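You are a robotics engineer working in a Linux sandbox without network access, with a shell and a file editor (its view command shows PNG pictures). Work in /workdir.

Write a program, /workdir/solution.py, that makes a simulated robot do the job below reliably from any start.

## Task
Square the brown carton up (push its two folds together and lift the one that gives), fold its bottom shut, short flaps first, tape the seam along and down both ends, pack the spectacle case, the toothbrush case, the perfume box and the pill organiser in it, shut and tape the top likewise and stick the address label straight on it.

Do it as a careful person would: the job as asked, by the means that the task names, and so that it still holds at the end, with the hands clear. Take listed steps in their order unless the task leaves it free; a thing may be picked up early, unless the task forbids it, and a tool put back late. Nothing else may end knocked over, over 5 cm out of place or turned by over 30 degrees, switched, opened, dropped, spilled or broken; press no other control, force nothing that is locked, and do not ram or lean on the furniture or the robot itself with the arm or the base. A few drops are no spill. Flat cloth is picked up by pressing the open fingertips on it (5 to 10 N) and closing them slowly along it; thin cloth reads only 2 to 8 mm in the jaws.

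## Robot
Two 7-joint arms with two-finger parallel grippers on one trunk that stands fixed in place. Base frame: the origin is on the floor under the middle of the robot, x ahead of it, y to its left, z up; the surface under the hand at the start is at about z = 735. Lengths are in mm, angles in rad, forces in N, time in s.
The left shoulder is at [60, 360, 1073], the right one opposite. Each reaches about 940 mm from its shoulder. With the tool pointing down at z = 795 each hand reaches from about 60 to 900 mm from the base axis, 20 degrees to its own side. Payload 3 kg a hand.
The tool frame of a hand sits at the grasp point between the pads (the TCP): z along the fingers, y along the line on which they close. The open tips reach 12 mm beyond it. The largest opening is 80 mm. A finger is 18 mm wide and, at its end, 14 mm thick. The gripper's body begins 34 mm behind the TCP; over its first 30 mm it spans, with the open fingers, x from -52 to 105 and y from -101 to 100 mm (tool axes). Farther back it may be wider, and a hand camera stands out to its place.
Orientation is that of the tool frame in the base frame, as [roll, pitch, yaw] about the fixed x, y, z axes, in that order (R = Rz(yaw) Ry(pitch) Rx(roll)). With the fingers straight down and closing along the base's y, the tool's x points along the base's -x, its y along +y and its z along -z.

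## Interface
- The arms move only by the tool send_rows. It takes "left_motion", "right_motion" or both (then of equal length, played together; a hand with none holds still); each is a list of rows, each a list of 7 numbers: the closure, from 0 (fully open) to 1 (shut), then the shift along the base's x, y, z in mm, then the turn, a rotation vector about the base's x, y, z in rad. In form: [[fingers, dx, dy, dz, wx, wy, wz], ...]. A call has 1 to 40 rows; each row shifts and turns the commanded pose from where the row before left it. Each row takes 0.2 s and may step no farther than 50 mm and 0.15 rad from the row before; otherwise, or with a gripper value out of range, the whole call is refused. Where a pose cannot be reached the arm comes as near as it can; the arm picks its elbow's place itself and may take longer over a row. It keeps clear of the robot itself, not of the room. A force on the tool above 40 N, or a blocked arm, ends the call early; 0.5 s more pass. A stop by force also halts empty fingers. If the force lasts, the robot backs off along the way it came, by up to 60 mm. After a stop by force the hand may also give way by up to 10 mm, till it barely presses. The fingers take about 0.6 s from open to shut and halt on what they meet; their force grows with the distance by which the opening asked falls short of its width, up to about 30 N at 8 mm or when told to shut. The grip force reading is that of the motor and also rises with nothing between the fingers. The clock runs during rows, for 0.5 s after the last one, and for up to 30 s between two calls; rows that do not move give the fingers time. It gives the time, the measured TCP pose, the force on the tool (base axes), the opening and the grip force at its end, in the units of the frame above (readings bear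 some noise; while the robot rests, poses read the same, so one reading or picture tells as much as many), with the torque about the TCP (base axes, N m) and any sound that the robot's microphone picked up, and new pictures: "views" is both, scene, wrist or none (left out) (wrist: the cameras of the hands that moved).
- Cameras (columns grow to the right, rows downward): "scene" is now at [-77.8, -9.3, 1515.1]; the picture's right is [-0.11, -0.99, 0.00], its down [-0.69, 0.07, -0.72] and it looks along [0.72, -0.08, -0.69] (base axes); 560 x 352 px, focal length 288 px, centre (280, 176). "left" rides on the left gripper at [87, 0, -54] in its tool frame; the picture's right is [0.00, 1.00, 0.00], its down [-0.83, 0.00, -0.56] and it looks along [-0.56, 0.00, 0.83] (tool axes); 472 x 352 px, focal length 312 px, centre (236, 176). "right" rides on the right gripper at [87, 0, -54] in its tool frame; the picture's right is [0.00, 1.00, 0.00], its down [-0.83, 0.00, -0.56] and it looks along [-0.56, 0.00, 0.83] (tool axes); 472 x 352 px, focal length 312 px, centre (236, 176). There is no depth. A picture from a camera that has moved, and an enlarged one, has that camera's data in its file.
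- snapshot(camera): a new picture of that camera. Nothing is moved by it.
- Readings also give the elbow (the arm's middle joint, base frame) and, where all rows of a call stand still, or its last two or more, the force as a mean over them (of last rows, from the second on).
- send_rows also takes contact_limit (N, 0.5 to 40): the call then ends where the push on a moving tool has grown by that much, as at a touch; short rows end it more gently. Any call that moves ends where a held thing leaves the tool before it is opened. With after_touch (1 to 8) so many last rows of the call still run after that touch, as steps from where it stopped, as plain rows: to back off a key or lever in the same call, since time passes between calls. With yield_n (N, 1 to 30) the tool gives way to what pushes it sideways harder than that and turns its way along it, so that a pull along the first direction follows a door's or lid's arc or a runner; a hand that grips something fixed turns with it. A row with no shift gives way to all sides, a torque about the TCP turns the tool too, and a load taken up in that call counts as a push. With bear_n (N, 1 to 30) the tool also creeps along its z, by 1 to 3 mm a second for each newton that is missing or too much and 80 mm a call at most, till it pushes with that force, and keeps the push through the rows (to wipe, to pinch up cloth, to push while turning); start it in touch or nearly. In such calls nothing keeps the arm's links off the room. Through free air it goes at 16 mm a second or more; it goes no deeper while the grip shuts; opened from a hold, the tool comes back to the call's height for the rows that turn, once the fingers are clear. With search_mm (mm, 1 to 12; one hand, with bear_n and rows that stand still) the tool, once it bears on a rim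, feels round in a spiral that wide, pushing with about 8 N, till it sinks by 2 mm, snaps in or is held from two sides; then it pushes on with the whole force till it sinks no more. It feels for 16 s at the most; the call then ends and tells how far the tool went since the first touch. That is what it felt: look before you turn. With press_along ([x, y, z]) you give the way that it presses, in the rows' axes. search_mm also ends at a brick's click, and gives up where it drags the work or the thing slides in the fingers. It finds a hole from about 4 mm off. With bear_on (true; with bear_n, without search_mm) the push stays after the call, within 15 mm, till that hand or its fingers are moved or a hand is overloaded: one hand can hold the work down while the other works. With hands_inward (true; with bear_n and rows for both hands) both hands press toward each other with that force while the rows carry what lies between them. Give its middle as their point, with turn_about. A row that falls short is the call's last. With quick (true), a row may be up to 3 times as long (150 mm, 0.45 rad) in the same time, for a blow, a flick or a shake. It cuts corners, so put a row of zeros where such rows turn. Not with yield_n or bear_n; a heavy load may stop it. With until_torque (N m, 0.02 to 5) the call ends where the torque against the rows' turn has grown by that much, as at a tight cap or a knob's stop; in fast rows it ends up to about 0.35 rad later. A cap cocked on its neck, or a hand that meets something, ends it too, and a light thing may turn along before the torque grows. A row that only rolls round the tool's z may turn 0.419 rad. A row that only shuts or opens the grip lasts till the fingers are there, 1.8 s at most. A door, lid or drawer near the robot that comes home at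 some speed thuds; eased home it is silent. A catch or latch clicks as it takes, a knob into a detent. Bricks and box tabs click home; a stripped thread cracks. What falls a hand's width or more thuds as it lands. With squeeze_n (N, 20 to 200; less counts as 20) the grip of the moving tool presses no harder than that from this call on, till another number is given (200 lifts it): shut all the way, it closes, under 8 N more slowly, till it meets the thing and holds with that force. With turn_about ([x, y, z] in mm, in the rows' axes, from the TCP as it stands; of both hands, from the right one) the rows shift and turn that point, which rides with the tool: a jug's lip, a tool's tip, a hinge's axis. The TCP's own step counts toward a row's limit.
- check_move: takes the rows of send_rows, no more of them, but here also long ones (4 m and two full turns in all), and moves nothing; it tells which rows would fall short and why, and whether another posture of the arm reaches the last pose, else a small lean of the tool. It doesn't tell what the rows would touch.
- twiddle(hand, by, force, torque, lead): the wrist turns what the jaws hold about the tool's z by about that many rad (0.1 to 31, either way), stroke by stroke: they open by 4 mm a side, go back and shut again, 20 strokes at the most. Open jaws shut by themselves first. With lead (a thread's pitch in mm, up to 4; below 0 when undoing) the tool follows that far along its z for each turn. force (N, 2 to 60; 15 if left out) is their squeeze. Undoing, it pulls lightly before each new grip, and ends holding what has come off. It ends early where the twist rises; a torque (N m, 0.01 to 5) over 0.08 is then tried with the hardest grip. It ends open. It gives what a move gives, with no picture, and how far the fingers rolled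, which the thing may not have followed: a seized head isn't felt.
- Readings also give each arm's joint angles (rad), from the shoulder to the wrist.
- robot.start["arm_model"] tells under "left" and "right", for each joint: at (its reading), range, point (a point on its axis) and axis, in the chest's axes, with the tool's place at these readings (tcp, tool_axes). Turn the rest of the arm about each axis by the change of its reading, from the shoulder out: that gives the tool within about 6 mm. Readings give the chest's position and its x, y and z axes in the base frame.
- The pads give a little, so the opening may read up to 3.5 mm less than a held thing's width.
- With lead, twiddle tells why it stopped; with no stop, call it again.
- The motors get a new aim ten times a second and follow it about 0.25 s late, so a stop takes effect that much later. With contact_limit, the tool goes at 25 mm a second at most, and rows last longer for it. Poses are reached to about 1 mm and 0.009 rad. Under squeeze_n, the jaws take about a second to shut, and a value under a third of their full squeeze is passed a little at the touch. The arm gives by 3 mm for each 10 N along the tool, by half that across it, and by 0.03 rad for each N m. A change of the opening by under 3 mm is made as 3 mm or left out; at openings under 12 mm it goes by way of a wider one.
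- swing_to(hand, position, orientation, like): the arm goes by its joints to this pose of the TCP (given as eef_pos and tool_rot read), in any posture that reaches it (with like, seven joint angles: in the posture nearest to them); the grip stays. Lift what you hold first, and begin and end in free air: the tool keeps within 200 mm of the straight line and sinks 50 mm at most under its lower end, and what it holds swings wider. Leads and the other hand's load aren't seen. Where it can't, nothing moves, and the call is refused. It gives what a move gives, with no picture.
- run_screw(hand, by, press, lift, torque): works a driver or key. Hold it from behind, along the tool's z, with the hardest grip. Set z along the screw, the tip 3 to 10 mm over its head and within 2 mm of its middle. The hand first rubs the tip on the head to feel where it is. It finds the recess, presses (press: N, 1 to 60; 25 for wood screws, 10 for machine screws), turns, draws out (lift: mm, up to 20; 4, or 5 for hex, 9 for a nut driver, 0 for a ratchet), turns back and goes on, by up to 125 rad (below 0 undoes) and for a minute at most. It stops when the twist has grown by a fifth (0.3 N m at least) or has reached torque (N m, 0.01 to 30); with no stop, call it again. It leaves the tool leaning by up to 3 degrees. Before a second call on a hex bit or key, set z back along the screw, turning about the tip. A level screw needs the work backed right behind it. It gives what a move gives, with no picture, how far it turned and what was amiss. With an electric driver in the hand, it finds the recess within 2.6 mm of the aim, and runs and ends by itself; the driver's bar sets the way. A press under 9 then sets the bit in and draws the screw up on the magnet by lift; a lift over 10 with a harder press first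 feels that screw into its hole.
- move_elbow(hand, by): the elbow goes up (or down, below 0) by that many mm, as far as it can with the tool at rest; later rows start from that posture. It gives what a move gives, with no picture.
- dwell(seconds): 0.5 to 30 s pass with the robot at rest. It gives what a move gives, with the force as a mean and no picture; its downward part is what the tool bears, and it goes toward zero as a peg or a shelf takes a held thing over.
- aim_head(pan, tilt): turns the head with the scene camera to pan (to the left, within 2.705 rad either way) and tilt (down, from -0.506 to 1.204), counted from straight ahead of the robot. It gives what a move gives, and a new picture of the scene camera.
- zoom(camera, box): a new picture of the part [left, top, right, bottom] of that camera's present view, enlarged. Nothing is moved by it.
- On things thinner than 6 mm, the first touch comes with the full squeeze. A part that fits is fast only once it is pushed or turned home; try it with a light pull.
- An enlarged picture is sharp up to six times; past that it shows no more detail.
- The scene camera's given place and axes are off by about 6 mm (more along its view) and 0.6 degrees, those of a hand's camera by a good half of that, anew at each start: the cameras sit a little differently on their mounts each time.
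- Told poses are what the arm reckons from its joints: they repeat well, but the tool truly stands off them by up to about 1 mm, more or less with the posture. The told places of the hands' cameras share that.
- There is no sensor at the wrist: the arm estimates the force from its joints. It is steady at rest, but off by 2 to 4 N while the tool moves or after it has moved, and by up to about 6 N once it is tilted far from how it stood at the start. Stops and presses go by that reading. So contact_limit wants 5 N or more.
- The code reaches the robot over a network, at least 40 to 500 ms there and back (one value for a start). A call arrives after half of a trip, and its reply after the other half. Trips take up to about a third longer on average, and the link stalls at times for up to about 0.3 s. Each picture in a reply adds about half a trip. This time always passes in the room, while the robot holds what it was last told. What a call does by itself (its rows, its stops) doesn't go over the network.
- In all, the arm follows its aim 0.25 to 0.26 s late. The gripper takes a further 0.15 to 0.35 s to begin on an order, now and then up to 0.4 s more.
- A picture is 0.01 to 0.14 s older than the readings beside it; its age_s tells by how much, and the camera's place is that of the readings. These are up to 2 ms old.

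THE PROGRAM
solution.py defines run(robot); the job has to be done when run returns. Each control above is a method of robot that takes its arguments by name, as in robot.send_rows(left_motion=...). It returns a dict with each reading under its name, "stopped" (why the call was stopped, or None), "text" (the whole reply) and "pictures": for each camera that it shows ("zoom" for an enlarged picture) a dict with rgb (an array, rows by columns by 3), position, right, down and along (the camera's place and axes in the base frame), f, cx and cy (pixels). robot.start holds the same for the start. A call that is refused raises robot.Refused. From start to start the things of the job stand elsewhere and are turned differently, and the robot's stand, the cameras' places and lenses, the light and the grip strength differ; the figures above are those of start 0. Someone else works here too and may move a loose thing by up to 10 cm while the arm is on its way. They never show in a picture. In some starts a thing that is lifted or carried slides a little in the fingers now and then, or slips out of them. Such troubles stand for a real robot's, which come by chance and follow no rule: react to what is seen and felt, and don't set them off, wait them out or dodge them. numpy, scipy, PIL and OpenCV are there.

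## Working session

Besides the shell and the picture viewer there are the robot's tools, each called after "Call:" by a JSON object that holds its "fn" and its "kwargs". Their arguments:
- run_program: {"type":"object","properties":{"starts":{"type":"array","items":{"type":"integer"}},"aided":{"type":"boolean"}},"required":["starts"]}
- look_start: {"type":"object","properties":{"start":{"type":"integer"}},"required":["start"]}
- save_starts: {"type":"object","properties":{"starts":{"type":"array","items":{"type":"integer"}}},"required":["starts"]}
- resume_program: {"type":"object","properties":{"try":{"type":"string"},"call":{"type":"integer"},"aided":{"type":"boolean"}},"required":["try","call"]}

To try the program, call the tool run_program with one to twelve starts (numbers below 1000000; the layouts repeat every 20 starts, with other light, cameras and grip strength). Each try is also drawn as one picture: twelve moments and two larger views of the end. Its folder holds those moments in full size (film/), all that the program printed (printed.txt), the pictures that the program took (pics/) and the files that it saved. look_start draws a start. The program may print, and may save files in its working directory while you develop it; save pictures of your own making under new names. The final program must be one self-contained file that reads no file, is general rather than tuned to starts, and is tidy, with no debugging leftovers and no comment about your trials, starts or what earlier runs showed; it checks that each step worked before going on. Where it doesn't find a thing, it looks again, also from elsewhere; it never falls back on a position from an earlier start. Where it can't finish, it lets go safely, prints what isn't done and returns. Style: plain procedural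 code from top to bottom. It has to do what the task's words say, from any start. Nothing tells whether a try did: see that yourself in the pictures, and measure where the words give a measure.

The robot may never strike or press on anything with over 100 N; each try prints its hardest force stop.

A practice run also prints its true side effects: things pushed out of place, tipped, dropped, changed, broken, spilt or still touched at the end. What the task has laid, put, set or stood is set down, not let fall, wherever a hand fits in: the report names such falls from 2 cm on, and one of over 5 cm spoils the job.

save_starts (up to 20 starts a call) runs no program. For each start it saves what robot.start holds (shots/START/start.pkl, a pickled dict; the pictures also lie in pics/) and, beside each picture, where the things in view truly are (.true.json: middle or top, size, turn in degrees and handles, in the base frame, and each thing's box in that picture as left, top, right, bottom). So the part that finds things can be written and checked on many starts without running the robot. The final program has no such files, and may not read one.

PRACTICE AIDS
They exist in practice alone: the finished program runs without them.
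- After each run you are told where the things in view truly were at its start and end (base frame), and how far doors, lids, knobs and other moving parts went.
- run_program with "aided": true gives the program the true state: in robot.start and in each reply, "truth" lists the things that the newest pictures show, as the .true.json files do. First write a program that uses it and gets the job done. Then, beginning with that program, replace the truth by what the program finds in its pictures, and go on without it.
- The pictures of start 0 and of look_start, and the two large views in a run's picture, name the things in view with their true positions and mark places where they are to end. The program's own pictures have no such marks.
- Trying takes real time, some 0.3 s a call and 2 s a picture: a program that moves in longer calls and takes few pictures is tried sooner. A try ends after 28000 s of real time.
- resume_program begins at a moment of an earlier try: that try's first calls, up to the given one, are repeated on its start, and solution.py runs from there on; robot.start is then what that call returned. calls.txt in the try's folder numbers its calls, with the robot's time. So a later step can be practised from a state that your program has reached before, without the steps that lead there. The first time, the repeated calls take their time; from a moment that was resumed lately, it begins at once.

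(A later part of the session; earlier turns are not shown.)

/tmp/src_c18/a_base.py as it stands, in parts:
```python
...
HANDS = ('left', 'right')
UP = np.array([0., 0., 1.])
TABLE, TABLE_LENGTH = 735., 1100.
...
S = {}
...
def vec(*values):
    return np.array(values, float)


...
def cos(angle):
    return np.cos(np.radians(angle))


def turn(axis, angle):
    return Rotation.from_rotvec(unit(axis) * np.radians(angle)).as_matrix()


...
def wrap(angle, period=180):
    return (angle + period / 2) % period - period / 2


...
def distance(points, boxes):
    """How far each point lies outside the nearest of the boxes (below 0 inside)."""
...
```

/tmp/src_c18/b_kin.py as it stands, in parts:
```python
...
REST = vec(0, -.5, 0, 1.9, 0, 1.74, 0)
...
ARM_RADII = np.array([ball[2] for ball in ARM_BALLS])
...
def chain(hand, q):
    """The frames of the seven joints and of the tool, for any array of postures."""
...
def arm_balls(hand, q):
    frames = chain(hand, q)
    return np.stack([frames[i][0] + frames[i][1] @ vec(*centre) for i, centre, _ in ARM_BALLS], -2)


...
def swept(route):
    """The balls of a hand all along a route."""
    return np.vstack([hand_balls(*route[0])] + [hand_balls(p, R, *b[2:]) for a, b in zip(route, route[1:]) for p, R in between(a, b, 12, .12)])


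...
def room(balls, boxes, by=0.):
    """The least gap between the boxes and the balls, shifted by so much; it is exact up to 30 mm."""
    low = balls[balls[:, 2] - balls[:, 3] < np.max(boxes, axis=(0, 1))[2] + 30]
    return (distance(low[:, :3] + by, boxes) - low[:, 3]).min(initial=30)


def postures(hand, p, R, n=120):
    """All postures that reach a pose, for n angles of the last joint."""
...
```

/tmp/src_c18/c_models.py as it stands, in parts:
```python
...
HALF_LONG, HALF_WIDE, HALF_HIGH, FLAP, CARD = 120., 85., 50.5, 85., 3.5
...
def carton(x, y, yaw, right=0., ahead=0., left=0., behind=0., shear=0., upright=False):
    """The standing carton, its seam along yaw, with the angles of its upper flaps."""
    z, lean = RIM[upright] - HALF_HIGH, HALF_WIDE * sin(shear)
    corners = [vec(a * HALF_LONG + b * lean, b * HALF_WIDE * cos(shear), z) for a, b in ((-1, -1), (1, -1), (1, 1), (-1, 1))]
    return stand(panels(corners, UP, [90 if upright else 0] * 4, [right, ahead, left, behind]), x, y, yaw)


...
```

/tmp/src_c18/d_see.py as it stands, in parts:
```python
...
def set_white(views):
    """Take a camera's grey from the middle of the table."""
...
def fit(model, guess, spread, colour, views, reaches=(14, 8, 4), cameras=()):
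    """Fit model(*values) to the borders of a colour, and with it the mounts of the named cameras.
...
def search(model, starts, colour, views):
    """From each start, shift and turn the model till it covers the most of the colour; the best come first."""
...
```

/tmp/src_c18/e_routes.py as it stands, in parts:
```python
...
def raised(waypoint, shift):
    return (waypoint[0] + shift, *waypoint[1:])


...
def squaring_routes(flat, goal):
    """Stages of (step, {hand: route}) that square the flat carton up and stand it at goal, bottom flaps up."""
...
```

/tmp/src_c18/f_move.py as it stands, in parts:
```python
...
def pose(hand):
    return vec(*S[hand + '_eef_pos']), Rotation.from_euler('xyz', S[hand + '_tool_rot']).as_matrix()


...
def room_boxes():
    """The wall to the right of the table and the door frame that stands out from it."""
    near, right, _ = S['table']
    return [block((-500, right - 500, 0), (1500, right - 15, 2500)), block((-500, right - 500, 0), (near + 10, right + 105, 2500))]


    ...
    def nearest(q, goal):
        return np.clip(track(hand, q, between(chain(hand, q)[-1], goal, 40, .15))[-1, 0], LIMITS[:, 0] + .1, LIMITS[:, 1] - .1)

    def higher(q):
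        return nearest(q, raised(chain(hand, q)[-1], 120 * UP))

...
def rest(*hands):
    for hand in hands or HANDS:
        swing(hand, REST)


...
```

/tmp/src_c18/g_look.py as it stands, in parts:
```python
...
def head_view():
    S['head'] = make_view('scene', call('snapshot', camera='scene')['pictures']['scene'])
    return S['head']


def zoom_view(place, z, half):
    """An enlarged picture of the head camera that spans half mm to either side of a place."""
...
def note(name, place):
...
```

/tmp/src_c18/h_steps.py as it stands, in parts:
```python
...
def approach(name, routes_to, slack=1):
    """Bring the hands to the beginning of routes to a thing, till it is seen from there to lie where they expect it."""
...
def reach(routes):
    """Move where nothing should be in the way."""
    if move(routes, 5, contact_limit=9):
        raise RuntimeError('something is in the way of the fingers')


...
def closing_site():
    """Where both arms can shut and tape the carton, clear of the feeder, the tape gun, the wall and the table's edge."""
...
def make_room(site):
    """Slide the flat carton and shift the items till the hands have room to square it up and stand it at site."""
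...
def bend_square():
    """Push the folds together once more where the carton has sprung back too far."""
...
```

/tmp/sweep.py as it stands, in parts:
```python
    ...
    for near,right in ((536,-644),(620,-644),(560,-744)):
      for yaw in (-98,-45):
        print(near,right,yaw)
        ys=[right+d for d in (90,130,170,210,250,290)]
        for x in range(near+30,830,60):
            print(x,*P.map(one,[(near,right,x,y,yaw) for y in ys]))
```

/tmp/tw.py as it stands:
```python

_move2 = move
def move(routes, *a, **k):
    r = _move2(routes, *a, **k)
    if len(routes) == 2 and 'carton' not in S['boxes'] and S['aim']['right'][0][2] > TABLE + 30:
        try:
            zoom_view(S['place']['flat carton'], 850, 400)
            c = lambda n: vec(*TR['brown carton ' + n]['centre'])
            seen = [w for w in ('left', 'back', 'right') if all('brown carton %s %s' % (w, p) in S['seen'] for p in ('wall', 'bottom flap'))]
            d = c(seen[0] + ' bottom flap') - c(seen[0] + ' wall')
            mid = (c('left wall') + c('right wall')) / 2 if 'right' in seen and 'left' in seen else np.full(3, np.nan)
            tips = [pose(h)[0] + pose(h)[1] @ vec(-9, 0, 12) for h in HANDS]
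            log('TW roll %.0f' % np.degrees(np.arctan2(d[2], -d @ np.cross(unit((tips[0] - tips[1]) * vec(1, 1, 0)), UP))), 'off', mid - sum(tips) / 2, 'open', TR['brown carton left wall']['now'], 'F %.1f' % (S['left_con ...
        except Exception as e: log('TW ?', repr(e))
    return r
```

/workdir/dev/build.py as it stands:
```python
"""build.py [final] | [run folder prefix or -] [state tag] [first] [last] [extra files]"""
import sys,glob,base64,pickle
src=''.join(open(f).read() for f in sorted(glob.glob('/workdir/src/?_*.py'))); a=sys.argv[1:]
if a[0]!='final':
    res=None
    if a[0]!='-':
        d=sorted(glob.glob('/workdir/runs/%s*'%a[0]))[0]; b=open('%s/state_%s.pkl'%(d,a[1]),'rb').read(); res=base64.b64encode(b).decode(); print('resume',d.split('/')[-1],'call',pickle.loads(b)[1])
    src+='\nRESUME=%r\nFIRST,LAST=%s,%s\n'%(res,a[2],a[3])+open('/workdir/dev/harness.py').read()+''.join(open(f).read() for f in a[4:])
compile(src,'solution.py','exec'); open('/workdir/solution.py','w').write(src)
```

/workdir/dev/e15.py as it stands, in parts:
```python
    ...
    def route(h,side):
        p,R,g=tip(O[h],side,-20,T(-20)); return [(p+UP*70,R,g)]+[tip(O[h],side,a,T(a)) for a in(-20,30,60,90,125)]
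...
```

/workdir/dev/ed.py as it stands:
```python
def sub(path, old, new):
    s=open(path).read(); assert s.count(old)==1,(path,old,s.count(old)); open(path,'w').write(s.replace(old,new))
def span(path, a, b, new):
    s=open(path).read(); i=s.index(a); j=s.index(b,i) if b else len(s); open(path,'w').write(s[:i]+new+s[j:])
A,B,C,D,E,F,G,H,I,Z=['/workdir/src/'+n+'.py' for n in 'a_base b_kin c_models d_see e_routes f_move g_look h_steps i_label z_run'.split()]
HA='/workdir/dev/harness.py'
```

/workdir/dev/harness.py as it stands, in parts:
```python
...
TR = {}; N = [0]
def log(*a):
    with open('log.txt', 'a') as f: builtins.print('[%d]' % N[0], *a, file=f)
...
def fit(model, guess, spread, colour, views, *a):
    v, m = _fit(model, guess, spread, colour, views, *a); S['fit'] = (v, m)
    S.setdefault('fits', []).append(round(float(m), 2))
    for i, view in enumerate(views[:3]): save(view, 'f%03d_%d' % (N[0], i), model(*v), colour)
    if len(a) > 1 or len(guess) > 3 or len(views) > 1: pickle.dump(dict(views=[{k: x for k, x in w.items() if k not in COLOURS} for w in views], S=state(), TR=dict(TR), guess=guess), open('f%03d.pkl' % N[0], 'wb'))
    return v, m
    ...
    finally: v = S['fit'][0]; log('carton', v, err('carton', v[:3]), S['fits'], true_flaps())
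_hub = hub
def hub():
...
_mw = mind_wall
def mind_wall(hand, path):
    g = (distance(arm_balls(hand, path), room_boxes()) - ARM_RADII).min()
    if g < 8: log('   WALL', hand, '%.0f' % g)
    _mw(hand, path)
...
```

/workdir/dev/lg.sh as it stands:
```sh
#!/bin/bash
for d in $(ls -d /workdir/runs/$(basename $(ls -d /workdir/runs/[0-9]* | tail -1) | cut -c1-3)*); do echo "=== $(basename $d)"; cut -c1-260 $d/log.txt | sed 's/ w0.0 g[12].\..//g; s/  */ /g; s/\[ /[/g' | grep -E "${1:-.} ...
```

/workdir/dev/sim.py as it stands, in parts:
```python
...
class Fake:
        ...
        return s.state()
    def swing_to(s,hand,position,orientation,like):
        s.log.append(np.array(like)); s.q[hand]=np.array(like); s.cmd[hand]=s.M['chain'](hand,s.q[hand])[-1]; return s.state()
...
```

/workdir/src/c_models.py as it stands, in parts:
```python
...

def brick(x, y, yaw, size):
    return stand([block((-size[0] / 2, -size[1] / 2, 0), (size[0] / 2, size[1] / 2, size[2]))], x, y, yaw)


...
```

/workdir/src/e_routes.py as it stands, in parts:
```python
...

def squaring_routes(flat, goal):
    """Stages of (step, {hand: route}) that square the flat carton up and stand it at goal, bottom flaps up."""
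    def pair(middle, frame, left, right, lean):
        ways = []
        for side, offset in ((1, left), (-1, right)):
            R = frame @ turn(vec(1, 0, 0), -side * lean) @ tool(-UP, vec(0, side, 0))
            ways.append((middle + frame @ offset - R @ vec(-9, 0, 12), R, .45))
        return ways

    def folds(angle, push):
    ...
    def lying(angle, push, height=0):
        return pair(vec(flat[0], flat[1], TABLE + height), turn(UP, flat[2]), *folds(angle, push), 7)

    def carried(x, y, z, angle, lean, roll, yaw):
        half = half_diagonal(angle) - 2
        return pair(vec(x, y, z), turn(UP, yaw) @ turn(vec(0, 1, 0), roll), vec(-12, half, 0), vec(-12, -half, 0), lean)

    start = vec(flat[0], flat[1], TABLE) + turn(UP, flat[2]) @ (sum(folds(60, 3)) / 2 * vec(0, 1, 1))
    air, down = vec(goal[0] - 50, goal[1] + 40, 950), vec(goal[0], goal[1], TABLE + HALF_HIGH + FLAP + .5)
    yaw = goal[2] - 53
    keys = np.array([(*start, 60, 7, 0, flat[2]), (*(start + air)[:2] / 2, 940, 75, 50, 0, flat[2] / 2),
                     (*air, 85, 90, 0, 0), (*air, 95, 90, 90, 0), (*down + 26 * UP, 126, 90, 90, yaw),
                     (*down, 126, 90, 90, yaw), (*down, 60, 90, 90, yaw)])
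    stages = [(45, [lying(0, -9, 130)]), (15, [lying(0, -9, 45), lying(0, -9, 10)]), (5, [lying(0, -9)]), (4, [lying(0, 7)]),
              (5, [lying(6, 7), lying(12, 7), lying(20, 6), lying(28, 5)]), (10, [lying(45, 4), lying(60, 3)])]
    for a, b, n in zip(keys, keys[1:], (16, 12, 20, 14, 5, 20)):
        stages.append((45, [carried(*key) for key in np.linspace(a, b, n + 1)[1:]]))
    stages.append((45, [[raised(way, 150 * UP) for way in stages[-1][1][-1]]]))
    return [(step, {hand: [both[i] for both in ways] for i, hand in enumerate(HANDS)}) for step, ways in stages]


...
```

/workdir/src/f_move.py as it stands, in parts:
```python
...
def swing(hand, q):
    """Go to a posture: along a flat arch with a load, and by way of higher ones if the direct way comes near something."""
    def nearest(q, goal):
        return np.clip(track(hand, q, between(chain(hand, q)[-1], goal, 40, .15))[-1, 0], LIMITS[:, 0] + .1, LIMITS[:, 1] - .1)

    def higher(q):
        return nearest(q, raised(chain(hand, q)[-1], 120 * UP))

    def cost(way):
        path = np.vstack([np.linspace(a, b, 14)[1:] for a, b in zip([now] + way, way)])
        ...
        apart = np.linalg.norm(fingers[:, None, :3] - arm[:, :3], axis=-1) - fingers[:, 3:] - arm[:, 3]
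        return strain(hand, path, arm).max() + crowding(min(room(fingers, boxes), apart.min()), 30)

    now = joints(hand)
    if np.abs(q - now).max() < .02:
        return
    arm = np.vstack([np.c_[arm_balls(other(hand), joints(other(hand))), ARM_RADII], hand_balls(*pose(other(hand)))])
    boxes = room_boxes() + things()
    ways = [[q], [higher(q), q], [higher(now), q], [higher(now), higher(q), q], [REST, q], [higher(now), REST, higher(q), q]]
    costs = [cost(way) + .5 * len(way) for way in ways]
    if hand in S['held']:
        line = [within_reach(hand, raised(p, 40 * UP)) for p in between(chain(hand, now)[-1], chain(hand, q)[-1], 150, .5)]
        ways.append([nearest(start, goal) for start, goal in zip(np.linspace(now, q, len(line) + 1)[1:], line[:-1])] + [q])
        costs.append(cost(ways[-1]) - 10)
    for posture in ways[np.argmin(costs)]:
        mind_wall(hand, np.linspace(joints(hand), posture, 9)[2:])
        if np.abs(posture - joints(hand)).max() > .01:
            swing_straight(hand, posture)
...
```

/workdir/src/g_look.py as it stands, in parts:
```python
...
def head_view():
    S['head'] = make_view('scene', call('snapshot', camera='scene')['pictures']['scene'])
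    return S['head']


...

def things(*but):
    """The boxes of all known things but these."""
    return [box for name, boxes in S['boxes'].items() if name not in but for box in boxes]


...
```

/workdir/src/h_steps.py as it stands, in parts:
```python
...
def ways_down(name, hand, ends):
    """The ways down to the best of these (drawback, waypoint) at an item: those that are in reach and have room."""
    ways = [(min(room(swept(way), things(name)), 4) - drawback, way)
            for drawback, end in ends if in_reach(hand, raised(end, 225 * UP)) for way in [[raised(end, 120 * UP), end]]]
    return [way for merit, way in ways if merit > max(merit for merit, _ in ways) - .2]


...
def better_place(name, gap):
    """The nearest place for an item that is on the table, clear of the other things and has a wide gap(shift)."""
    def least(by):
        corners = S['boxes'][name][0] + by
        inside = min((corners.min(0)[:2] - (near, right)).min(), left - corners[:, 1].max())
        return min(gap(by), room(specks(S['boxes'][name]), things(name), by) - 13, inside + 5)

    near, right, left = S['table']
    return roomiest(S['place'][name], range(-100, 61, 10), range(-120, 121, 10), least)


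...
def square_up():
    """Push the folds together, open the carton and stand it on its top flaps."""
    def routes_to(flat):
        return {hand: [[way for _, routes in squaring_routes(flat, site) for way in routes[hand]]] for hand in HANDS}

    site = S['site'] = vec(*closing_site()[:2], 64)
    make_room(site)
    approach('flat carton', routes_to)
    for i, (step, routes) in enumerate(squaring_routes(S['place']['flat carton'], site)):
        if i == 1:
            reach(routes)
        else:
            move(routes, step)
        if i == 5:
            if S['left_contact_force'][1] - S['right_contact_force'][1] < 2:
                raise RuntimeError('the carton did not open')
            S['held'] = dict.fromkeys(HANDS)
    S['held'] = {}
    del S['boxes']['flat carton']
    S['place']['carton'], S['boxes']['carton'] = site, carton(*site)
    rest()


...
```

```bash
cd /workdir && python3 - <<'EOF'
exec(open('/workdir/dev/ed.py').read())
sub(F,'''def mind_wall(hand, path):
    if (distance(arm_balls(hand, path), room_boxes()) - ARM_RADII).min() < -10:
''','''def wall_gap(hand, q):
    return (distance(arm_balls(hand, q), room_boxes()) - ARM_RADII).min(-1)


def mind_wall(hand, path):
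    if wall_gap(hand, path).min() < -10:
''')
sub(F,'''and by way of higher ones if the direct way comes near something."""''','''and by a detour upward or inward if the direct way comes near something."""''')
sub(F,'''    def higher(q):
        return nearest(q, raised(chain(hand, q)[-1], 120 * UP))
''','''    def detours(by):
        first, last = [nearest(end, raised(chain(hand, end)[-1], by)) for end in (now, q)]
        return [[last, q], [first, q], [first, last, q], [first, REST, last, q]]
''')
sub(F,'''    ways = [[q], [higher(q), q], [higher(now), q], [higher(now), higher(q), q], [REST, q], [higher(now), REST, higher(q), q]]
''','''    ways = [[q], *detours(120 * UP), [REST, q]]
    if wall_gap(hand, np.linspace(now, q, 9)).min() < 10:
        ways += detours(vec(0, 120, 60))
''')
sub(H,'''    ways = [(min(room(swept(way), things(name)), 4) - drawback, way)
''','''    ways = [(min(room(swept(way), things(name)), wall_gap(hand, postures(hand, *end[:2])).max(initial=-99), 4) - drawback, way)
''')
sub(E,'''def squaring_routes(flat, goal):
    """Stages of (step, {hand: route}) that square the flat carton up and stand it at goal, bottom flaps up."""''','''def squaring_routes(flat, goal, upend=90):
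    """Stages of (step, {hand: route}) that square the flat carton up, roll it by upend and stand it at goal, bottom flaps up."""''')
sub(E,"TABLE + HALF_HIGH + FLAP + .5)\n    yaw","TABLE + HALF_HIGH + FLAP + .5 + 32 * cos(upend))\n    yaw")
sub(E,'''(*air, 95, 90, 90, 0), (*down + 26 * UP, 126, 90, 90, yaw),
                     (*down, 126, 90, 90, yaw), (*down, 60, 90, 90, yaw)])''','''(*air, 95, 90, upend, 0), (*down + 26 * UP, 126, 90, upend, yaw),
                     (*down, 126, 90, upend, yaw), (*down, 60, 90, upend, yaw)])''')
sub(C,'''def brick(''','''def carried_carton(x, y, tilt, z):
    """The open carton in the air, its folds to the left and the right, tipped forward from standing."""
    return (carton(0, 0, 53, shear=-5) - (TABLE + HALF_HIGH + FLAP) * UP) @ turn(vec(0, 1, 0), tilt).T + vec(x, y, z)


def brick(''')
sub(G,'''def things(''','''def measure_tilt():
    """How far the carton between the hands is tipped forward from standing."""
    middle = (pose('left')[0] + pose('right')[0]) / 2 - 25 * UP
    views = [zoom_view(middle, middle[2], 380)]
    guesses = search(carried_carton, [(middle[0], middle[1], tilt, middle[2]) for tilt in range(-70, 71, 35)], 'carton', views)
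    fits = [fit(carried_carton, guess, (40, 20, 30, 40), 'carton', views, (20, 14, 8)) for guess in guesses]
    return wrap(max(fits, key=lambda result: result[1] + .15 * (abs(result[0][2]) < 15))[0][2])


def things(''')
sub(H,'''    site = S['site'] = vec(*closing_site()[:2], 64)
    make_room(site)
    approach('flat carton', routes_to)
    for i, (step, routes) in enumerate(squaring_routes(S['place']['flat carton'], site)):
        if i == 1:
            reach(routes)
        else:
            move(routes, step)
        if i == 5:
            if S['left_contact_force'][1] - S['right_contact_force'][1] < 2:
                raise RuntimeError('the carton did not open')
            S['held'] = dict.fromkeys(HANDS)
    S['held'] = {}
''','''    def play(first, last):
        for step, routes in stages[first:last]:
            move(routes, step)

    site = S['site'] = vec(*closing_site()[:2], 64)
    make_room(site)
    approach('flat carton', routes_to)
    upend, stages = 90, squaring_routes(S['place']['flat carton'], site)
    play(0, 1)
    reach(stages[1][1])
    play(2, 6)
    if S['left_contact_force'][1] - S['right_contact_force'][1] < 2:
        raise RuntimeError('the carton did not open')
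    S['held'] = dict.fromkeys(HANDS)
    play(6, 9)
    for _ in range(4):
        tilt = measure_tilt()
        if abs(tilt) < 15:
            break
        upend = np.clip(upend - tilt, 0, 180)
        stages = squaring_routes(S['place']['flat carton'], site, upend)
        move({hand: route[-1:] for hand, route in stages[8][1].items()}, angle=.08)
    play(9, None)
    S['held'] = {}
''')
sub(HA,'''_hub = hub''','''_mt = measure_tilt
def measure_tilt():
    S['fits'] = []; S['vals'] = []; t = _mt(); log('TILT %.0f' % t, 'true', TR.get('brown carton', {}).get('tilt'), [(int(v[2]), m) for v, m in zip(S['vals'], S['fits'])]); return t
_hub = hub''')
sub(HA,"    S.setdefault('fits', []).append(round(float(m), 2))\n","    S.setdefault('fits', []).append(round(float(m), 2)); S['vals'] = S.get('vals', [])[-9:] + [v]\n")
EOF
OMP_NUM_THREADS=1 python3 /tmp/sweep.py
python3 dev/build.py - - 0 3
```

```text
536 -644 -98
566  -25/87      2/17     17/17     23/8      28/31     47/66  
626  -14/101     2/11     29/33     23/26     30/36     47/67  
686   13/21     20/28     22/34     21/33     29/55     47/68  
746   30/35     35/44     37/50     25/50     34/56     47/69  
806   24/46     38/50     35/50     24/55     39/56     47/70  
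536 -644 -45
566   -5/117    10/150    18/150    22/138    28/37     46/65  
626  -10/12      4/20     25/32     23/28     30/44     46/68  
686   13/18     20/25     27/42     21/41     29/54     46/70  
746   27/37     38/43     39/53     24/57     33/58     46/71  
806   27/49     27/44     13/44     27/45     37/59     45/72  
620 -644 -98
650  -31/55    -10/92     18/27     22/29     30/38     47/67  
710  -25/94      2/11     16/25     31/35     28/40     47/68  
770   13/13     22/24      7/17     28/37     25/55     47/69  
620 -644 -45
650  -17/95     10/32     18/148    23/32     30/45     46/69  
710  -26/98      4/67     19/33     27/37     28/48     46/71  
770   13/11     20/19      9/24     30/43     25/51     46/72  
560 -744 -98
590  -24/51      6/24     18/17     31/29     41/51     70/82  
650   -7/87     14/30     29/34     31/35     35/49     70/82  
710   13/17     22/26     25/34     28/38     42/57     76/89  
770   31/33     28/41     42/48     55/65     77/88    103/123 
560 -744 -45
590   -5/92     10/119    18/116    33/37     37/57     72/88  
650   -5/22     10/29     31/41     27/39     37/57     66/86  
710   13/15      6/26     27/42     30/46     39/62     73/94  
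770   27/35     27/41     41/51     55/69     77/93    103/120 
```

```bash
cd /workdir && python3 - <<'EOF'
exec(open('/workdir/dev/ed.py').read())
sub(H,'''        inside = min((corners.min(0)[:2] - (near, right)).min(), left - corners[:, 1].max())
''','''        inside = min(corners[:, 0].min() - near, corners[:, 1].mean() - right - 125, left - corners[:, 1].max())
''')
sub(H,"that is on the table, clear of the other things and has","that is on the table, clear of the wall and the other things and has")
EOF
sed -i 's/(90,130,170,210,250,290)/(100,110,120,130,145)/; s/for yaw in (-98,-45)/for yaw in (-80,)/; s/range(near+30,830,60)/range(near+25,near+130,25)/' /tmp/sweep.py; OMP_NUM_THREADS=1 python3 /tmp/sweep.py
cat > /tmp/x1.py <<'EOF'

def extra_step():
    import inspect
    p = (pose('left')[0] + pose('right')[0]) / 2
    S['table'] = (p[0] - 50, -694, 406); head_view(); set_white([S['head']])
    S['place']['flat carton'] = flat = vec(721.5, -96.4, 14.2); site = S['site'] = vec(p[0] + 59, p[1] - 40, 64)
    S['closure'] = dict.fromkeys(HANDS, .45); note('label', vec(888, 300, 0))
    upend = 90; stages = squaring_routes(flat, site)
    for h in HANDS: log(h, S['aim'][h][0] - stages[8][1][h][-1][0])
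    for _ in range(4):
        tilt = measure_tilt()
        if abs(tilt) < 15:
            break
        upend = np.clip(upend - tilt, 0, 180)
        stages = squaring_routes(S['place']['flat carton'], site, upend)
        move({hand: route[-1:] for hand, route in stages[8][1].items()}, angle=.08)
    for step, routes in stages[9:]: move(routes, step)
    S['place']['carton'], S['boxes']['carton'] = site, carton(*site)
    rest(); bend_square()
EOF
python3 dev/build.py - - 0 0 /tmp/tw.py /tmp/x1.py
```

```text
536 -644 -80
561   -8/8      -3/110     1/23      6/25     11/22  
586  -15/102    -4/102     0/17      9/26      6/14  
611  -14/5     -11/114    -2/117     8/22     17/27  
636   -1/116     3/18      7/135     7/141    17/31  
661    2/9       4/11      9/18     19/30     11/24  
620 -644 -80
645  -27/77    -18/82    -12/102    -2/15     11/29  
670  -27/69    -18/74    -13/97     -3/12      4/15  
695  -23/106   -19/113   -13/120    -5/124     4/19  
720  -18/50    -13/107    -2/9       5/17     13/20  
745    2/4       5/7       5/7       4/5       6/14  
560 -744 -80
585   -8/73     -1/78      1/93      6/104    11/23  
610   -8/71      0/24      5/88     15/35      6/112 
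635   -8/43      0/21      4/86     14/90     23/35  
660    4/87      7/104     3/68      8/24     23/39  
685    2/6      11/23     20/33     24/32     17/33  
```

Call:
{"fn": "resume_program", "kwargs": {"try": "148_start146", "call": 53, "aided": true}}

```text
start 146: the program ran to its end; ended at 89 s after 16 calls; force stops 1, the hardest at 45 N; side effects: lp carton left top is still touched; lp carton back bottom is still touched; lp carton front top is still touched; picture: runs/155_start146/film.png
truly, at the start (base frame, mm): brown carton middle [702.0, -13.0, 737.0], turned -76.0 degrees; spectacle case middle [710.0, 220.0, 752.0], turned -112.0 degrees; brown carton inside top [658.0, -24.0, 823.0], turned -76.0 degrees; toothbrush case middle [742.0, -467.0, 748.0], turned -99.0 degrees; perfume box middle [781.0, 355.0, 753.0], turned -163.0 degrees; pill organiser middle [658.0, -460.0, 746.0], turned 71.0 degrees; address label middle [888.0, 249.0, 810.0], turned -80.0 degrees; brown carton back bottom flap middle [652.0, -200.0, 747.0], turned to 0.0 degrees (shut 90.0, open 0.0); brown carton back wall middle [743.0, -178.0, 747.0], turned to 178.0 degrees (shut 90.0, open 0.0); brown carton back top flap middle [834.0, -155.0, 747.0], turned to 0.0 degrees (shut 90.0, open 0.0); brown carton left bottom flap middle [606.0, -1.0, 744.0], turned to 0.0 degrees (shut 90.0, open 0.0); brown carton front bottom flap middle [611.0, -36.0, 737.0], turned to 0.0 degrees (shut 90.0, open 0.0); brown carton left wall middle [693.0, 21.0, 744.0], turned to 2.0 degrees (shut 90.0, open 0.0); red tape gun middle [915.0, -475.0, 764.0], turned -95.0 degrees; brown carton left top flap middle [780.0, 43.0, 744.0], turned to 0.0 degrees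 (shut 90.0, open 0.0)
truly, at the end (base frame, mm): brown carton middle [678.0, -91.0, 996.0], turned -110.0 degrees; spectacle case middle [710.0, 220.0, 752.0], turned -112.0 degrees; brown carton inside top [729.0, -152.0, 939.0], turned -110.0 degrees; toothbrush case middle [742.0, -467.0, 748.0], turned -99.0 degrees; perfume box middle [781.0, 355.0, 753.0], turned -163.0 degrees; pill organiser middle [658.0, -460.0, 746.0], turned 71.0 degrees; address label middle [888.0, 249.0, 810.0], turned -80.0 degrees; brown carton left wall middle [734.0, 12.0, 846.0], turned to 135.0 degrees (shut 90.0, open 0.0); brown carton right wall middle [668.0, -177.0, 981.0], turned to 135.0 degrees (shut 90.0, open 0.0); brown carton left top flap middle [648.0, 28.0, 824.0], turned to -1.5 degrees (shut 90.0, open 0.0); brown carton right bottom flap middle [754.0, -192.0, 1003.0], turned to 0.0 degrees (shut 90.0, open 0.0); brown carton back wall middle [723.0, -74.0, 831.0], turned to 45.0 degrees (shut 90.0, open 0.0); brown carton back bottom flap middle [813.0, -88.0, 855.0], turned to 1.7 degrees (shut 90.0, open 0.0); brown carton back top flap middle [633.0, -57.0, 811.0], turned to 4.4 degrees (shut 90.0, open 0.0); brown carton front top flap middle [589.0, -77.0, 973.0], turned to 0.9 degrees (shut 90.0, open 0.0); brown carton front bottom flap middle [768.0, -107.0, 1019.0], turned to 0.0 degrees (shut 90.0, open 0.0)
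truly, parts that move: brown carton back bottom flap turns from 90 (shut) to 0 (open) degrees: 0 at the start, 0 to 2.5 on the way, 1.7 at the end; brown carton back wall turns from 90 (shut) to 0 (open) degrees: 178 at the start, 45 to 178 on the way, 45 at the end; brown carton back top flap turns from 90 (shut) to 0 (open) degrees: 0 at the start, 0 to 5.7 on the way, 4.4 at the end; brown carton left bottom flap turns from 90 (shut) to 0 (open) degrees: 0 at the start, -0.5 to 0 on the way, -0.5 at the end; brown carton front bottom flap turns from 90 (shut) to 0 (open) degrees: 0 at the start, 0 to 0 on the way, 0 at the end; brown carton left wall turns from 90 (shut) to 0 (open) degrees: 2 at the start, 2 to 135 on the way, 135 at the end; brown carton left top flap turns from 90 (shut) to 0 (open) degrees: 0 at the start, -6.7 to 1.7 on the way, -1.5 at the end; brown carton right wall turns from 90 (shut) to 0 (open) degrees: 89.1 at the start, 89.1 to 135 on the way, 135 at the end
```

```bash
cd /workdir && dev/lg.sh '.'
```

```text
=== 155_start146
[1] left [0.5 -0.3 0.4]
[1] right [-0.4 0.3 0.8]
[2] TILT 81 true 138 [(80, 0.63), (80, 0.63), (80, 0.64), (-105, 0.42), (19, 0.14)]
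[4] TW roll 135 off [-35. 11. -26.8] open 94.2 F 6.2
[5] TILT 29 true 128 [(-107, 0.31), (29, 0.37), (29, 0.36), (29, 0.37), (49, 0.14)]
[7] TW roll 137 off [-29.9 10. -25. ] open 96.8 F 5.9
[8] TILT 29 true 130 [(-109, 0.25), (29, 0.29), (29, 0.29), (29, 0.31), (29, 0.3)]
[10] TW roll 137 off [-29.8 10. -25.1] open 96.8 F 6.6
[11] TILT 29 true 130 [(-108, 0.27), (29, 0.31), (28, 0.31), (29, 0.31), (29, 0.29)]
[13] TW roll 137 off [-29.8 10. -25.1] open 96.8 F 6.5
[15] TW roll 162 off [-4.9 1. -9.5] open 135.0 F 16.7
[16] send_rows stopped in row 5 (left hand): the force on the tool passed its limit at 45 N (the readings are from after the stop); the commanded pose is now the measured one
[16] FAILED RuntimeError('a move was stopped: stopped in row 5 (left hand): the force on the tool passed its limit at 45 N (the readings are from after the stop); the commanded pose is now the measured one') [('extra_step', 2081), ('move', 2053), ('move', 2024
[16] l p[679.9 29.1 918.2] F[-4.3 0.9 5.7] w44.0 g0.2 r p[725.1 -191.6 901.7] F[-0.7 -0.9 -6.5] w44.2 g0.5 stopped in row 5 (left hand): the force on the tool passed its limit at 45 N (the readings are from after the stop); the commanded pose is now the 
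```

```bash
cd /workdir && python3 - <<'EOF'
exec(open('/workdir/dev/ed.py').read())
sub(E,'''    yaw = goal[2] - 53
''','''    yaw, opened = goal[2] - 53, 126 if upend == 90 else 100
''')
sub(E,'''(*air, 95, 90, upend, 0), (*down + 26 * UP, 126, 90, upend, yaw),
                     (*down, 126, 90, upend, yaw)''','''(*air, 85 + upend / 9, 90, upend, 0), (*down + 26 * UP, opened, 90, upend, yaw),
                     (*down, opened, 90, upend, yaw)''')
sub(C,'''def carried_carton(x, y, tilt, z):
    """The open carton in the air, its folds to the left and the right, tipped forward from standing."""
    return (carton(0, 0, 53, shear=-5) - (TABLE + HALF_HIGH + FLAP) * UP) @ turn(vec(0, 1, 0), tilt).T + vec(x, y, z)
''','''def carried_carton(x, y, tilt, z, bank=0., yaw=0.):
    """The open carton in the air, its folds to the left and the right, tipped forward from standing."""
    facing = Rotation.from_euler('yxz', (tilt, bank, yaw), degrees=True).as_matrix()
    return (carton(0, 0, 53) - (TABLE + HALF_HIGH + FLAP) * UP) @ facing.T + vec(x, y, z)
''')
sub(G,"fit(carried_carton, guess, (40, 20, 30, 40),","fit(carried_carton, np.r_[guess, 0, 0], (40, 20, 30, 40, 10, 10),")
EOF
sed -i "s/            log('TW roll %.0f' % np.degrees(\(.*\)), 'off'/            S['tw'] = np.degrees(\1); log('TW roll %.0f' % S['tw'], 'off'/" /tmp/tw.py; grep -c "S\['tw'\]" /tmp/tw.py
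cat > /tmp/x1.py <<'EOF'

def extra_step():
    p = (pose('left')[0] + pose('right')[0]) / 2
    S['table'] = (p[0] - 50, -694, 406); head_view(); set_white([S['head']])
    S['place']['flat carton'] = flat = vec(721.5, -96.4, 14.2); site = S['site'] = vec(p[0] + 62, p[1] - 40, 64)
    S['closure'] = dict.fromkeys(HANDS, .45); note('label', vec(888, 300, 0))
    for upend in range(15, 91, 15):
        stages = squaring_routes(S['place']['flat carton'], site, upend)
        move({hand: route[-1:] for hand, route in stages[8][1].items()}, angle=.08)
        tilt = measure_tilt()
        if S['tw'] > 78: break
    for step, routes in stages[9:]: move(routes, step)
    S['place']['carton'], S['boxes']['carton'] = site, carton(*site)
    rest(); bend_square()
EOF
python3 dev/build.py - - 0 0 /tmp/tw.py /tmp/x1.py
```

```text
1
```

Call:
{"fn": "resume_program", "kwargs": {"try": "148_start146", "call": 52, "aided": true}}

```text
start 146: the program ran to its end; ended at 116 s after 29 calls; force stops 0; side effects: none; picture: runs/156_start146/film.png
truly, at the start (base frame, mm): brown carton middle [702.0, -13.0, 737.0], turned -76.0 degrees; spectacle case middle [710.0, 220.0, 752.0], turned -112.0 degrees; brown carton inside top [658.0, -24.0, 823.0], turned -76.0 degrees; toothbrush case middle [742.0, -467.0, 748.0], turned -99.0 degrees; perfume box middle [781.0, 355.0, 753.0], turned -163.0 degrees; pill organiser middle [658.0, -460.0, 746.0], turned 71.0 degrees; address label middle [888.0, 249.0, 810.0], turned -80.0 degrees; brown carton back bottom flap middle [652.0, -200.0, 747.0], turned to 0.0 degrees (shut 90.0, open 0.0); brown carton back wall middle [743.0, -178.0, 747.0], turned to 178.0 degrees (shut 90.0, open 0.0); brown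 carton back top flap middle [834.0, -155.0, 747.0], turned to 0.0 degrees (shut 90.0, open 0.0); brown carton left bottom flap middle [606.0, -1.0, 744.0], turned to 0.0 degrees (shut 90.0, open 0.0); brown carton front bottom flap middle [611.0, -36.0, 737.0], turned to 0.0 degrees (shut 90.0, open 0.0); brown carton left wall middle [693.0, 21.0, 744.0], turned to 2.0 degrees (shut 90.0, open 0.0); red tape gun middle [915.0, -475.0, 764.0], turned -95.0 degrees; brown carton left top flap middle [780.0, 43.0, 744.0], turned to 0.0 degrees (shut 90.0, open 0.0)
truly, at the end (base frame, mm): brown carton middle [633.0, -31.0, 871.0], turned -113.0 degrees; spectacle case middle [710.0, 220.0, 752.0], turned -112.0 degrees; brown carton inside top [713.0, -66.0, 916.0], turned -113.0 degrees; toothbrush case middle [742.0, -467.0, 748.0], turned -99.0 degrees; perfume box middle [781.0, 355.0, 753.0], turned -163.0 degrees; pill organiser middle [658.0, -460.0, 746.0], turned 71.0 degrees; address label middle [888.0, 249.0, 810.0], turned -80.0 degrees
truly, parts that move: brown carton back bottom flap turns from 90 (shut) to 0 (open) degrees: 0 at the start, 0 to 0 on the way, -0 at the end; brown carton back wall turns from 90 (shut) to 0 (open) degrees: 178 at the start, 80.4 to 178 on the way, 94.2 at the end; brown carton back top flap turns from 90 (shut) to 0 (open) degrees: 0 at the start, 0 to 1.8 on the way, 0.9 at the end; brown carton left bottom flap turns from 90 (shut) to 0 (open) degrees: 0 at the start, 0 to 0 on the way, -0 at the end; brown carton front bottom flap turns from 90 (shut) to 0 (open) degrees: 0 at the start, 0 to 0 on the way, 0 at the end; brown carton left wall turns from 90 (shut) to 0 (open) degrees: 2 at the start, 2 to 99.6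 on the way, 85.8 at the end; brown carton left top flap turns from 90 (shut) to 0 (open) degrees: 0 at the start, 0 to 1.2 on the way, 1.1 at the end; brown carton right wall turns from 90 (shut) to 0 (open) degrees: 89.1 at the start, 66.9 to 99.6 on the way, 85.8 at the end
```

```bash
cd /workdir && dev/lg.sh '.'
```

```text
=== 156_start146
[3] TW roll 41 off [4.4 1.5 -24. ] open 90.2 F 2.2
[4] TILT -49 true 53 [(-49, 0.87), (-49, 0.87), (-49, 0.87), (131, 0.35), (27, 0.07)]
[6] TW roll 111 off [-34.6 10.7 -44.8] open 83.3 F 2.2
[7] TILT 27 true 106 [(26, 0.61), (26, 0.6), (26, 0.61), (26, 0.6), (-101, 0.61)]
[9] TW roll 105 off [-28.8 5.1 -29.2] open 98.9 F 2.0
[11] TW roll 92 off [-22.5 2.7 -28.5] open 99.5 F -0.7
[13] TW roll 90 off [-21. 4.9 -33.9] open 66.9 F -3.0
[15] TW roll 90 off [-20.9 5.4 -183.4] open 66.9 F -1.2
[18] carton [681.7 -69.8 68.4 -1.8 -0.1 -0.9 -0.8 22.3] err [-15.3 -29.7 -0.6] [0.92] 
[23] carton [681.7 -69.9 68.9 -1.3 -0.5 -0.9 -0.7 22.5] err [-15.3 -29.8 -0.1] [0.95] ba=-0 fr=0 le=-0 ri=0
[29] carton [712.1 -72.8 66.1 -1.7 -0.4 -0. -1. 3.5] err [-0.7 -7.9 -0.9] [0.95] 
```

```bash
cd /workdir && python3 - <<'EOF'
exec(open('/workdir/dev/ed.py').read())
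s=open(G).read(); a=s.index('def measure_tilt'); b=s.index('def things(')
s=s[:a]+'''def measure_tilt(expected):
    """How far the carton between the hands is tipped forward from standing."""
    x, y, z = (pose('left')[0] + pose('right')[0]) / 2 - 15 * UP
    views, fits = [zoom_view((x, y), z, 380)], [(.45, expected)]
    for tilt in (expected, expected + 40, expected + 80):
        guess, = search(carried_carton, [(x, y, tilt, z, 0, 0)], 'carton', views)
        values, match = fit(carried_carton, guess, (40, 20, 30, 40, 10, 10), 'carton', views, (20, 14, 8))
        fits.append((match, values[2]))
    return max(fits)[1]


'''+s[b:]
open(G,'w').write(s)
s=open(H).read(); a=s.index('    play(6, 9)'); b=s.index('    play(9, None)')
s=s[:a]+'''    play(6, 8)
    for upend in (25, 45, 65, 90):
        stages = squaring_routes(S['place']['flat carton'], site, upend)
        move({hand: route[-1:] for hand, route in stages[8][1].items()}, angle=.08)
        # The carton may twist ahead between the fingertips, and then it stands upright sooner.
        if upend < 90 and measure_tilt(upend - 90) > max(upend - 65, -22):
            break
'''+s[b:]
s=s.replace("    upend, stages = 90, squaring_routes(","    stages = squaring_routes(")
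open(H,'w').write(s)
sub(HA,"def measure_tilt():","def measure_tilt(e):"); sub(HA,"t = _mt()","t = _mt(e)")
EOF
python3 dev/build.py - - 0 3; grep -n '' runs/148_start143/calls.txt | sed -n '500,568p' | cut -d: -f2 | sed 's/ s / /; s/send_rows/R/; s/swing_to/S/; s/snapshot/P/' | tr '\n' ';'; cat src/i_label.py
```

```text
500 1142.9 S;501 1144.0 R;502 1148.0 S;503 1149.7 R;504 1156.0 R;505 1158.3 R;506 1160.4 R;507 1162.9 R;508 1166.5 R;509 1168.6 R;510 1170.9 R;511 1175.3 S;512 1179.3 S;513 1179.8 zoom;514 1180.5 zoom;515 1181.1 zoom;516 1181.9 zoom;517 1185.6 S;518 1186.7 R;519 1188.4 R;520 1190.2 R;521 1192.7 R;522 1193.7 R;523 1195.6 R;524 1197.9 R;525 1199.2 R;526 1201.5 R;527 1202.8 R;528 1205.2 R;529 1206.6 R;530 1208.9 R;531 1210.2 R;532 1212.5 R;533 1213.8 R;534 1216.1 R;535 1217.4 R;536 1219.7 R;537 1221.2 R;538 1223.6 R;539 1225.0 R;540 1227.3 R;541 1228.7 R;542 1231.0 R;543 1232.3 R;544 1234.7 R;545 1236.0 R;546 1238.2 R;547 1239.5 R;548 1241.9 R;549 1243.2 R;550 1245.5 R;551 1247.4 R;552 1249.8 R;553 1251.1 R;554 1253.4 R;555 1254.7 R;556 1257.1 R;557 1258.6 R;558 1260.9 R;559 1262.2 R;560 1264.7 R;561 1266.0 R;562 1268.2 R;563 1269.5 R;564 1271.8 R;565 1274.1 R;566 1278.3 S;567 1278.8 zoom;568 1279.5 zoom;# ---------------------------------------------------------------- the label

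def peeling_route(place):
    """The left hand's way to the label's free end, where it pinches it, and off the feeder with it."""
    u, w = heading(place[2])
    return [tip_at(vec(place[0], place[1], TABLE + LABEL_HEIGHT + h) + u * (a - 57), u * cos(32) - UP * sin(32), -w, closure)
            for a, h, closure in ((-40, 150, .6), (-20, 3, .6), (15, 3, .6), (15, 12, .6), (0, 32, 1.), (-30, 170, 1.))]


def laying_routes(place):
    """The left hand's ways to lay the label along the near long flap, far end first, and to leave it; the right one's to pin it."""
    u, w, at = carton_axes(place, True)

    def pinch(a, h, closure):
        return tip_at(at(a, LABEL_LANE, h), -u * cos(42) - UP * sin(42), w, closure)

    lay = [pinch(a, h, 1.) for a, h in ((1, 150), (1, 92), (5, 76), (21, 58), (33, 38), (38, 20))]
    leave = [pinch(a, h, .85) for a, h in ((38, 24), (85, 26), (125, 120))]
    pin = [tip_at(at(a, LABEL_LANE, h), u * sin(25) - UP * cos(25), -u, 1.) for a, h in ((-67, 116), (-41, 26), (-41, 9))]
    return lay, leave, pin


def take_label():
    """Peel the label off the feeder. Gives the left hand's orientation."""
    route = approach('label', lambda place: {'left': [peeling_route(place), other_way(peeling_route(place))]})['left']
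    reach({'left': [raised(route[1], 45 * UP), route[1]]})
    go('left', route[2], step=5)
    go('left', route[3], step=2)
    grip('left', 1.)
    go('left', *route[4:], step=8)
    view = zoom_view(S['place']['label'], TABLE + LABEL_HEIGHT, 150)
    seat = (silhouette(view, label(*S['place']['label'])) > 0) & ~view['hidden']
    if (mask(view, 'paper') & seat).sum() > .5 * seat.sum():
        raise RuntimeError('the label is still on the feeder')
    return route[0][1]


def measure_label():
    """The place of the label on the carton's top."""
    def model(x, y, yaw):
        return label(x, y, yaw, RIM[True] + CARD)

    place, _ = measure_carton(SHUT)
    middle = carton_axes(place, True)[2](0, LABEL_LANE, CARD)
    views = [zoom_view(middle, middle[2], 170)]
    found, match = fit(model, search(model, [(*middle[:2], place[2])], 'paper', views)[0], (30, 30, 20), 'paper', views)
    if match < .55:
        raise RuntimeError('the label is not on the carton')
    return found


def lay_label():
    """Lay the label on the carton; the right hand pins it while the left one draws its finger off the glue."""
    facing = take_label()
    lay, leave, pin = laying_routes(S['place']['carton'])
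    if facing[2, 1] * lay[0][1][2, 1] < 0:
        lay, leave = other_way(lay), other_way(leave)
    enter('left', [lay + leave])
    enter('right', [pin])
    go('left', *lay[1:], step=6)
    go('right', pin[1], step=15)
    go('right', pin[2], step=3)
    bear_down('right', 8)
    go('left', *leave[:2], step=4)
    go('left', leave[2], step=20)
    lift_off('right', 100 * UP)
    rest()
    measure_label()


def press_label():
    """Press the label down all over with the right hand's shut fingertips."""
    def finger(a, b, h):
        return tip_at(at(a, b, top + h), -UP, -u, 1.)

    u, _, at = carton_axes(measure_label(), True)
    top = CARD
    go('right', enter('right', [[finger(0, 0, 90), finger(0, 0, 12), finger(48, 0, 0), finger(-48, 0, 0)]])[1], step=25)
    go('right', finger(0, 0, 1), step=3)
    bear_down('right', 8)
    top += (pose('right')[0] - finger(0, 0, 0)[0])[2]
    lift_off('right', 12 * UP)
    for b, way in ((0, 1), (22, -1), (-22, 1)):
        for a in np.linspace(-48, 48, 7) * way:
            go('right', finger(a, b, 5), step=10)
            go('right', finger(a, b, -3), finger(a, b, -3), finger(a, b, 5), step=3)
    shift('right', 100 * UP)
    rest()
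    if abs(wrap(measure_label()[2] - S['place']['carton'][2])) > 4:
        raise RuntimeError('the label does not lie straight')
```

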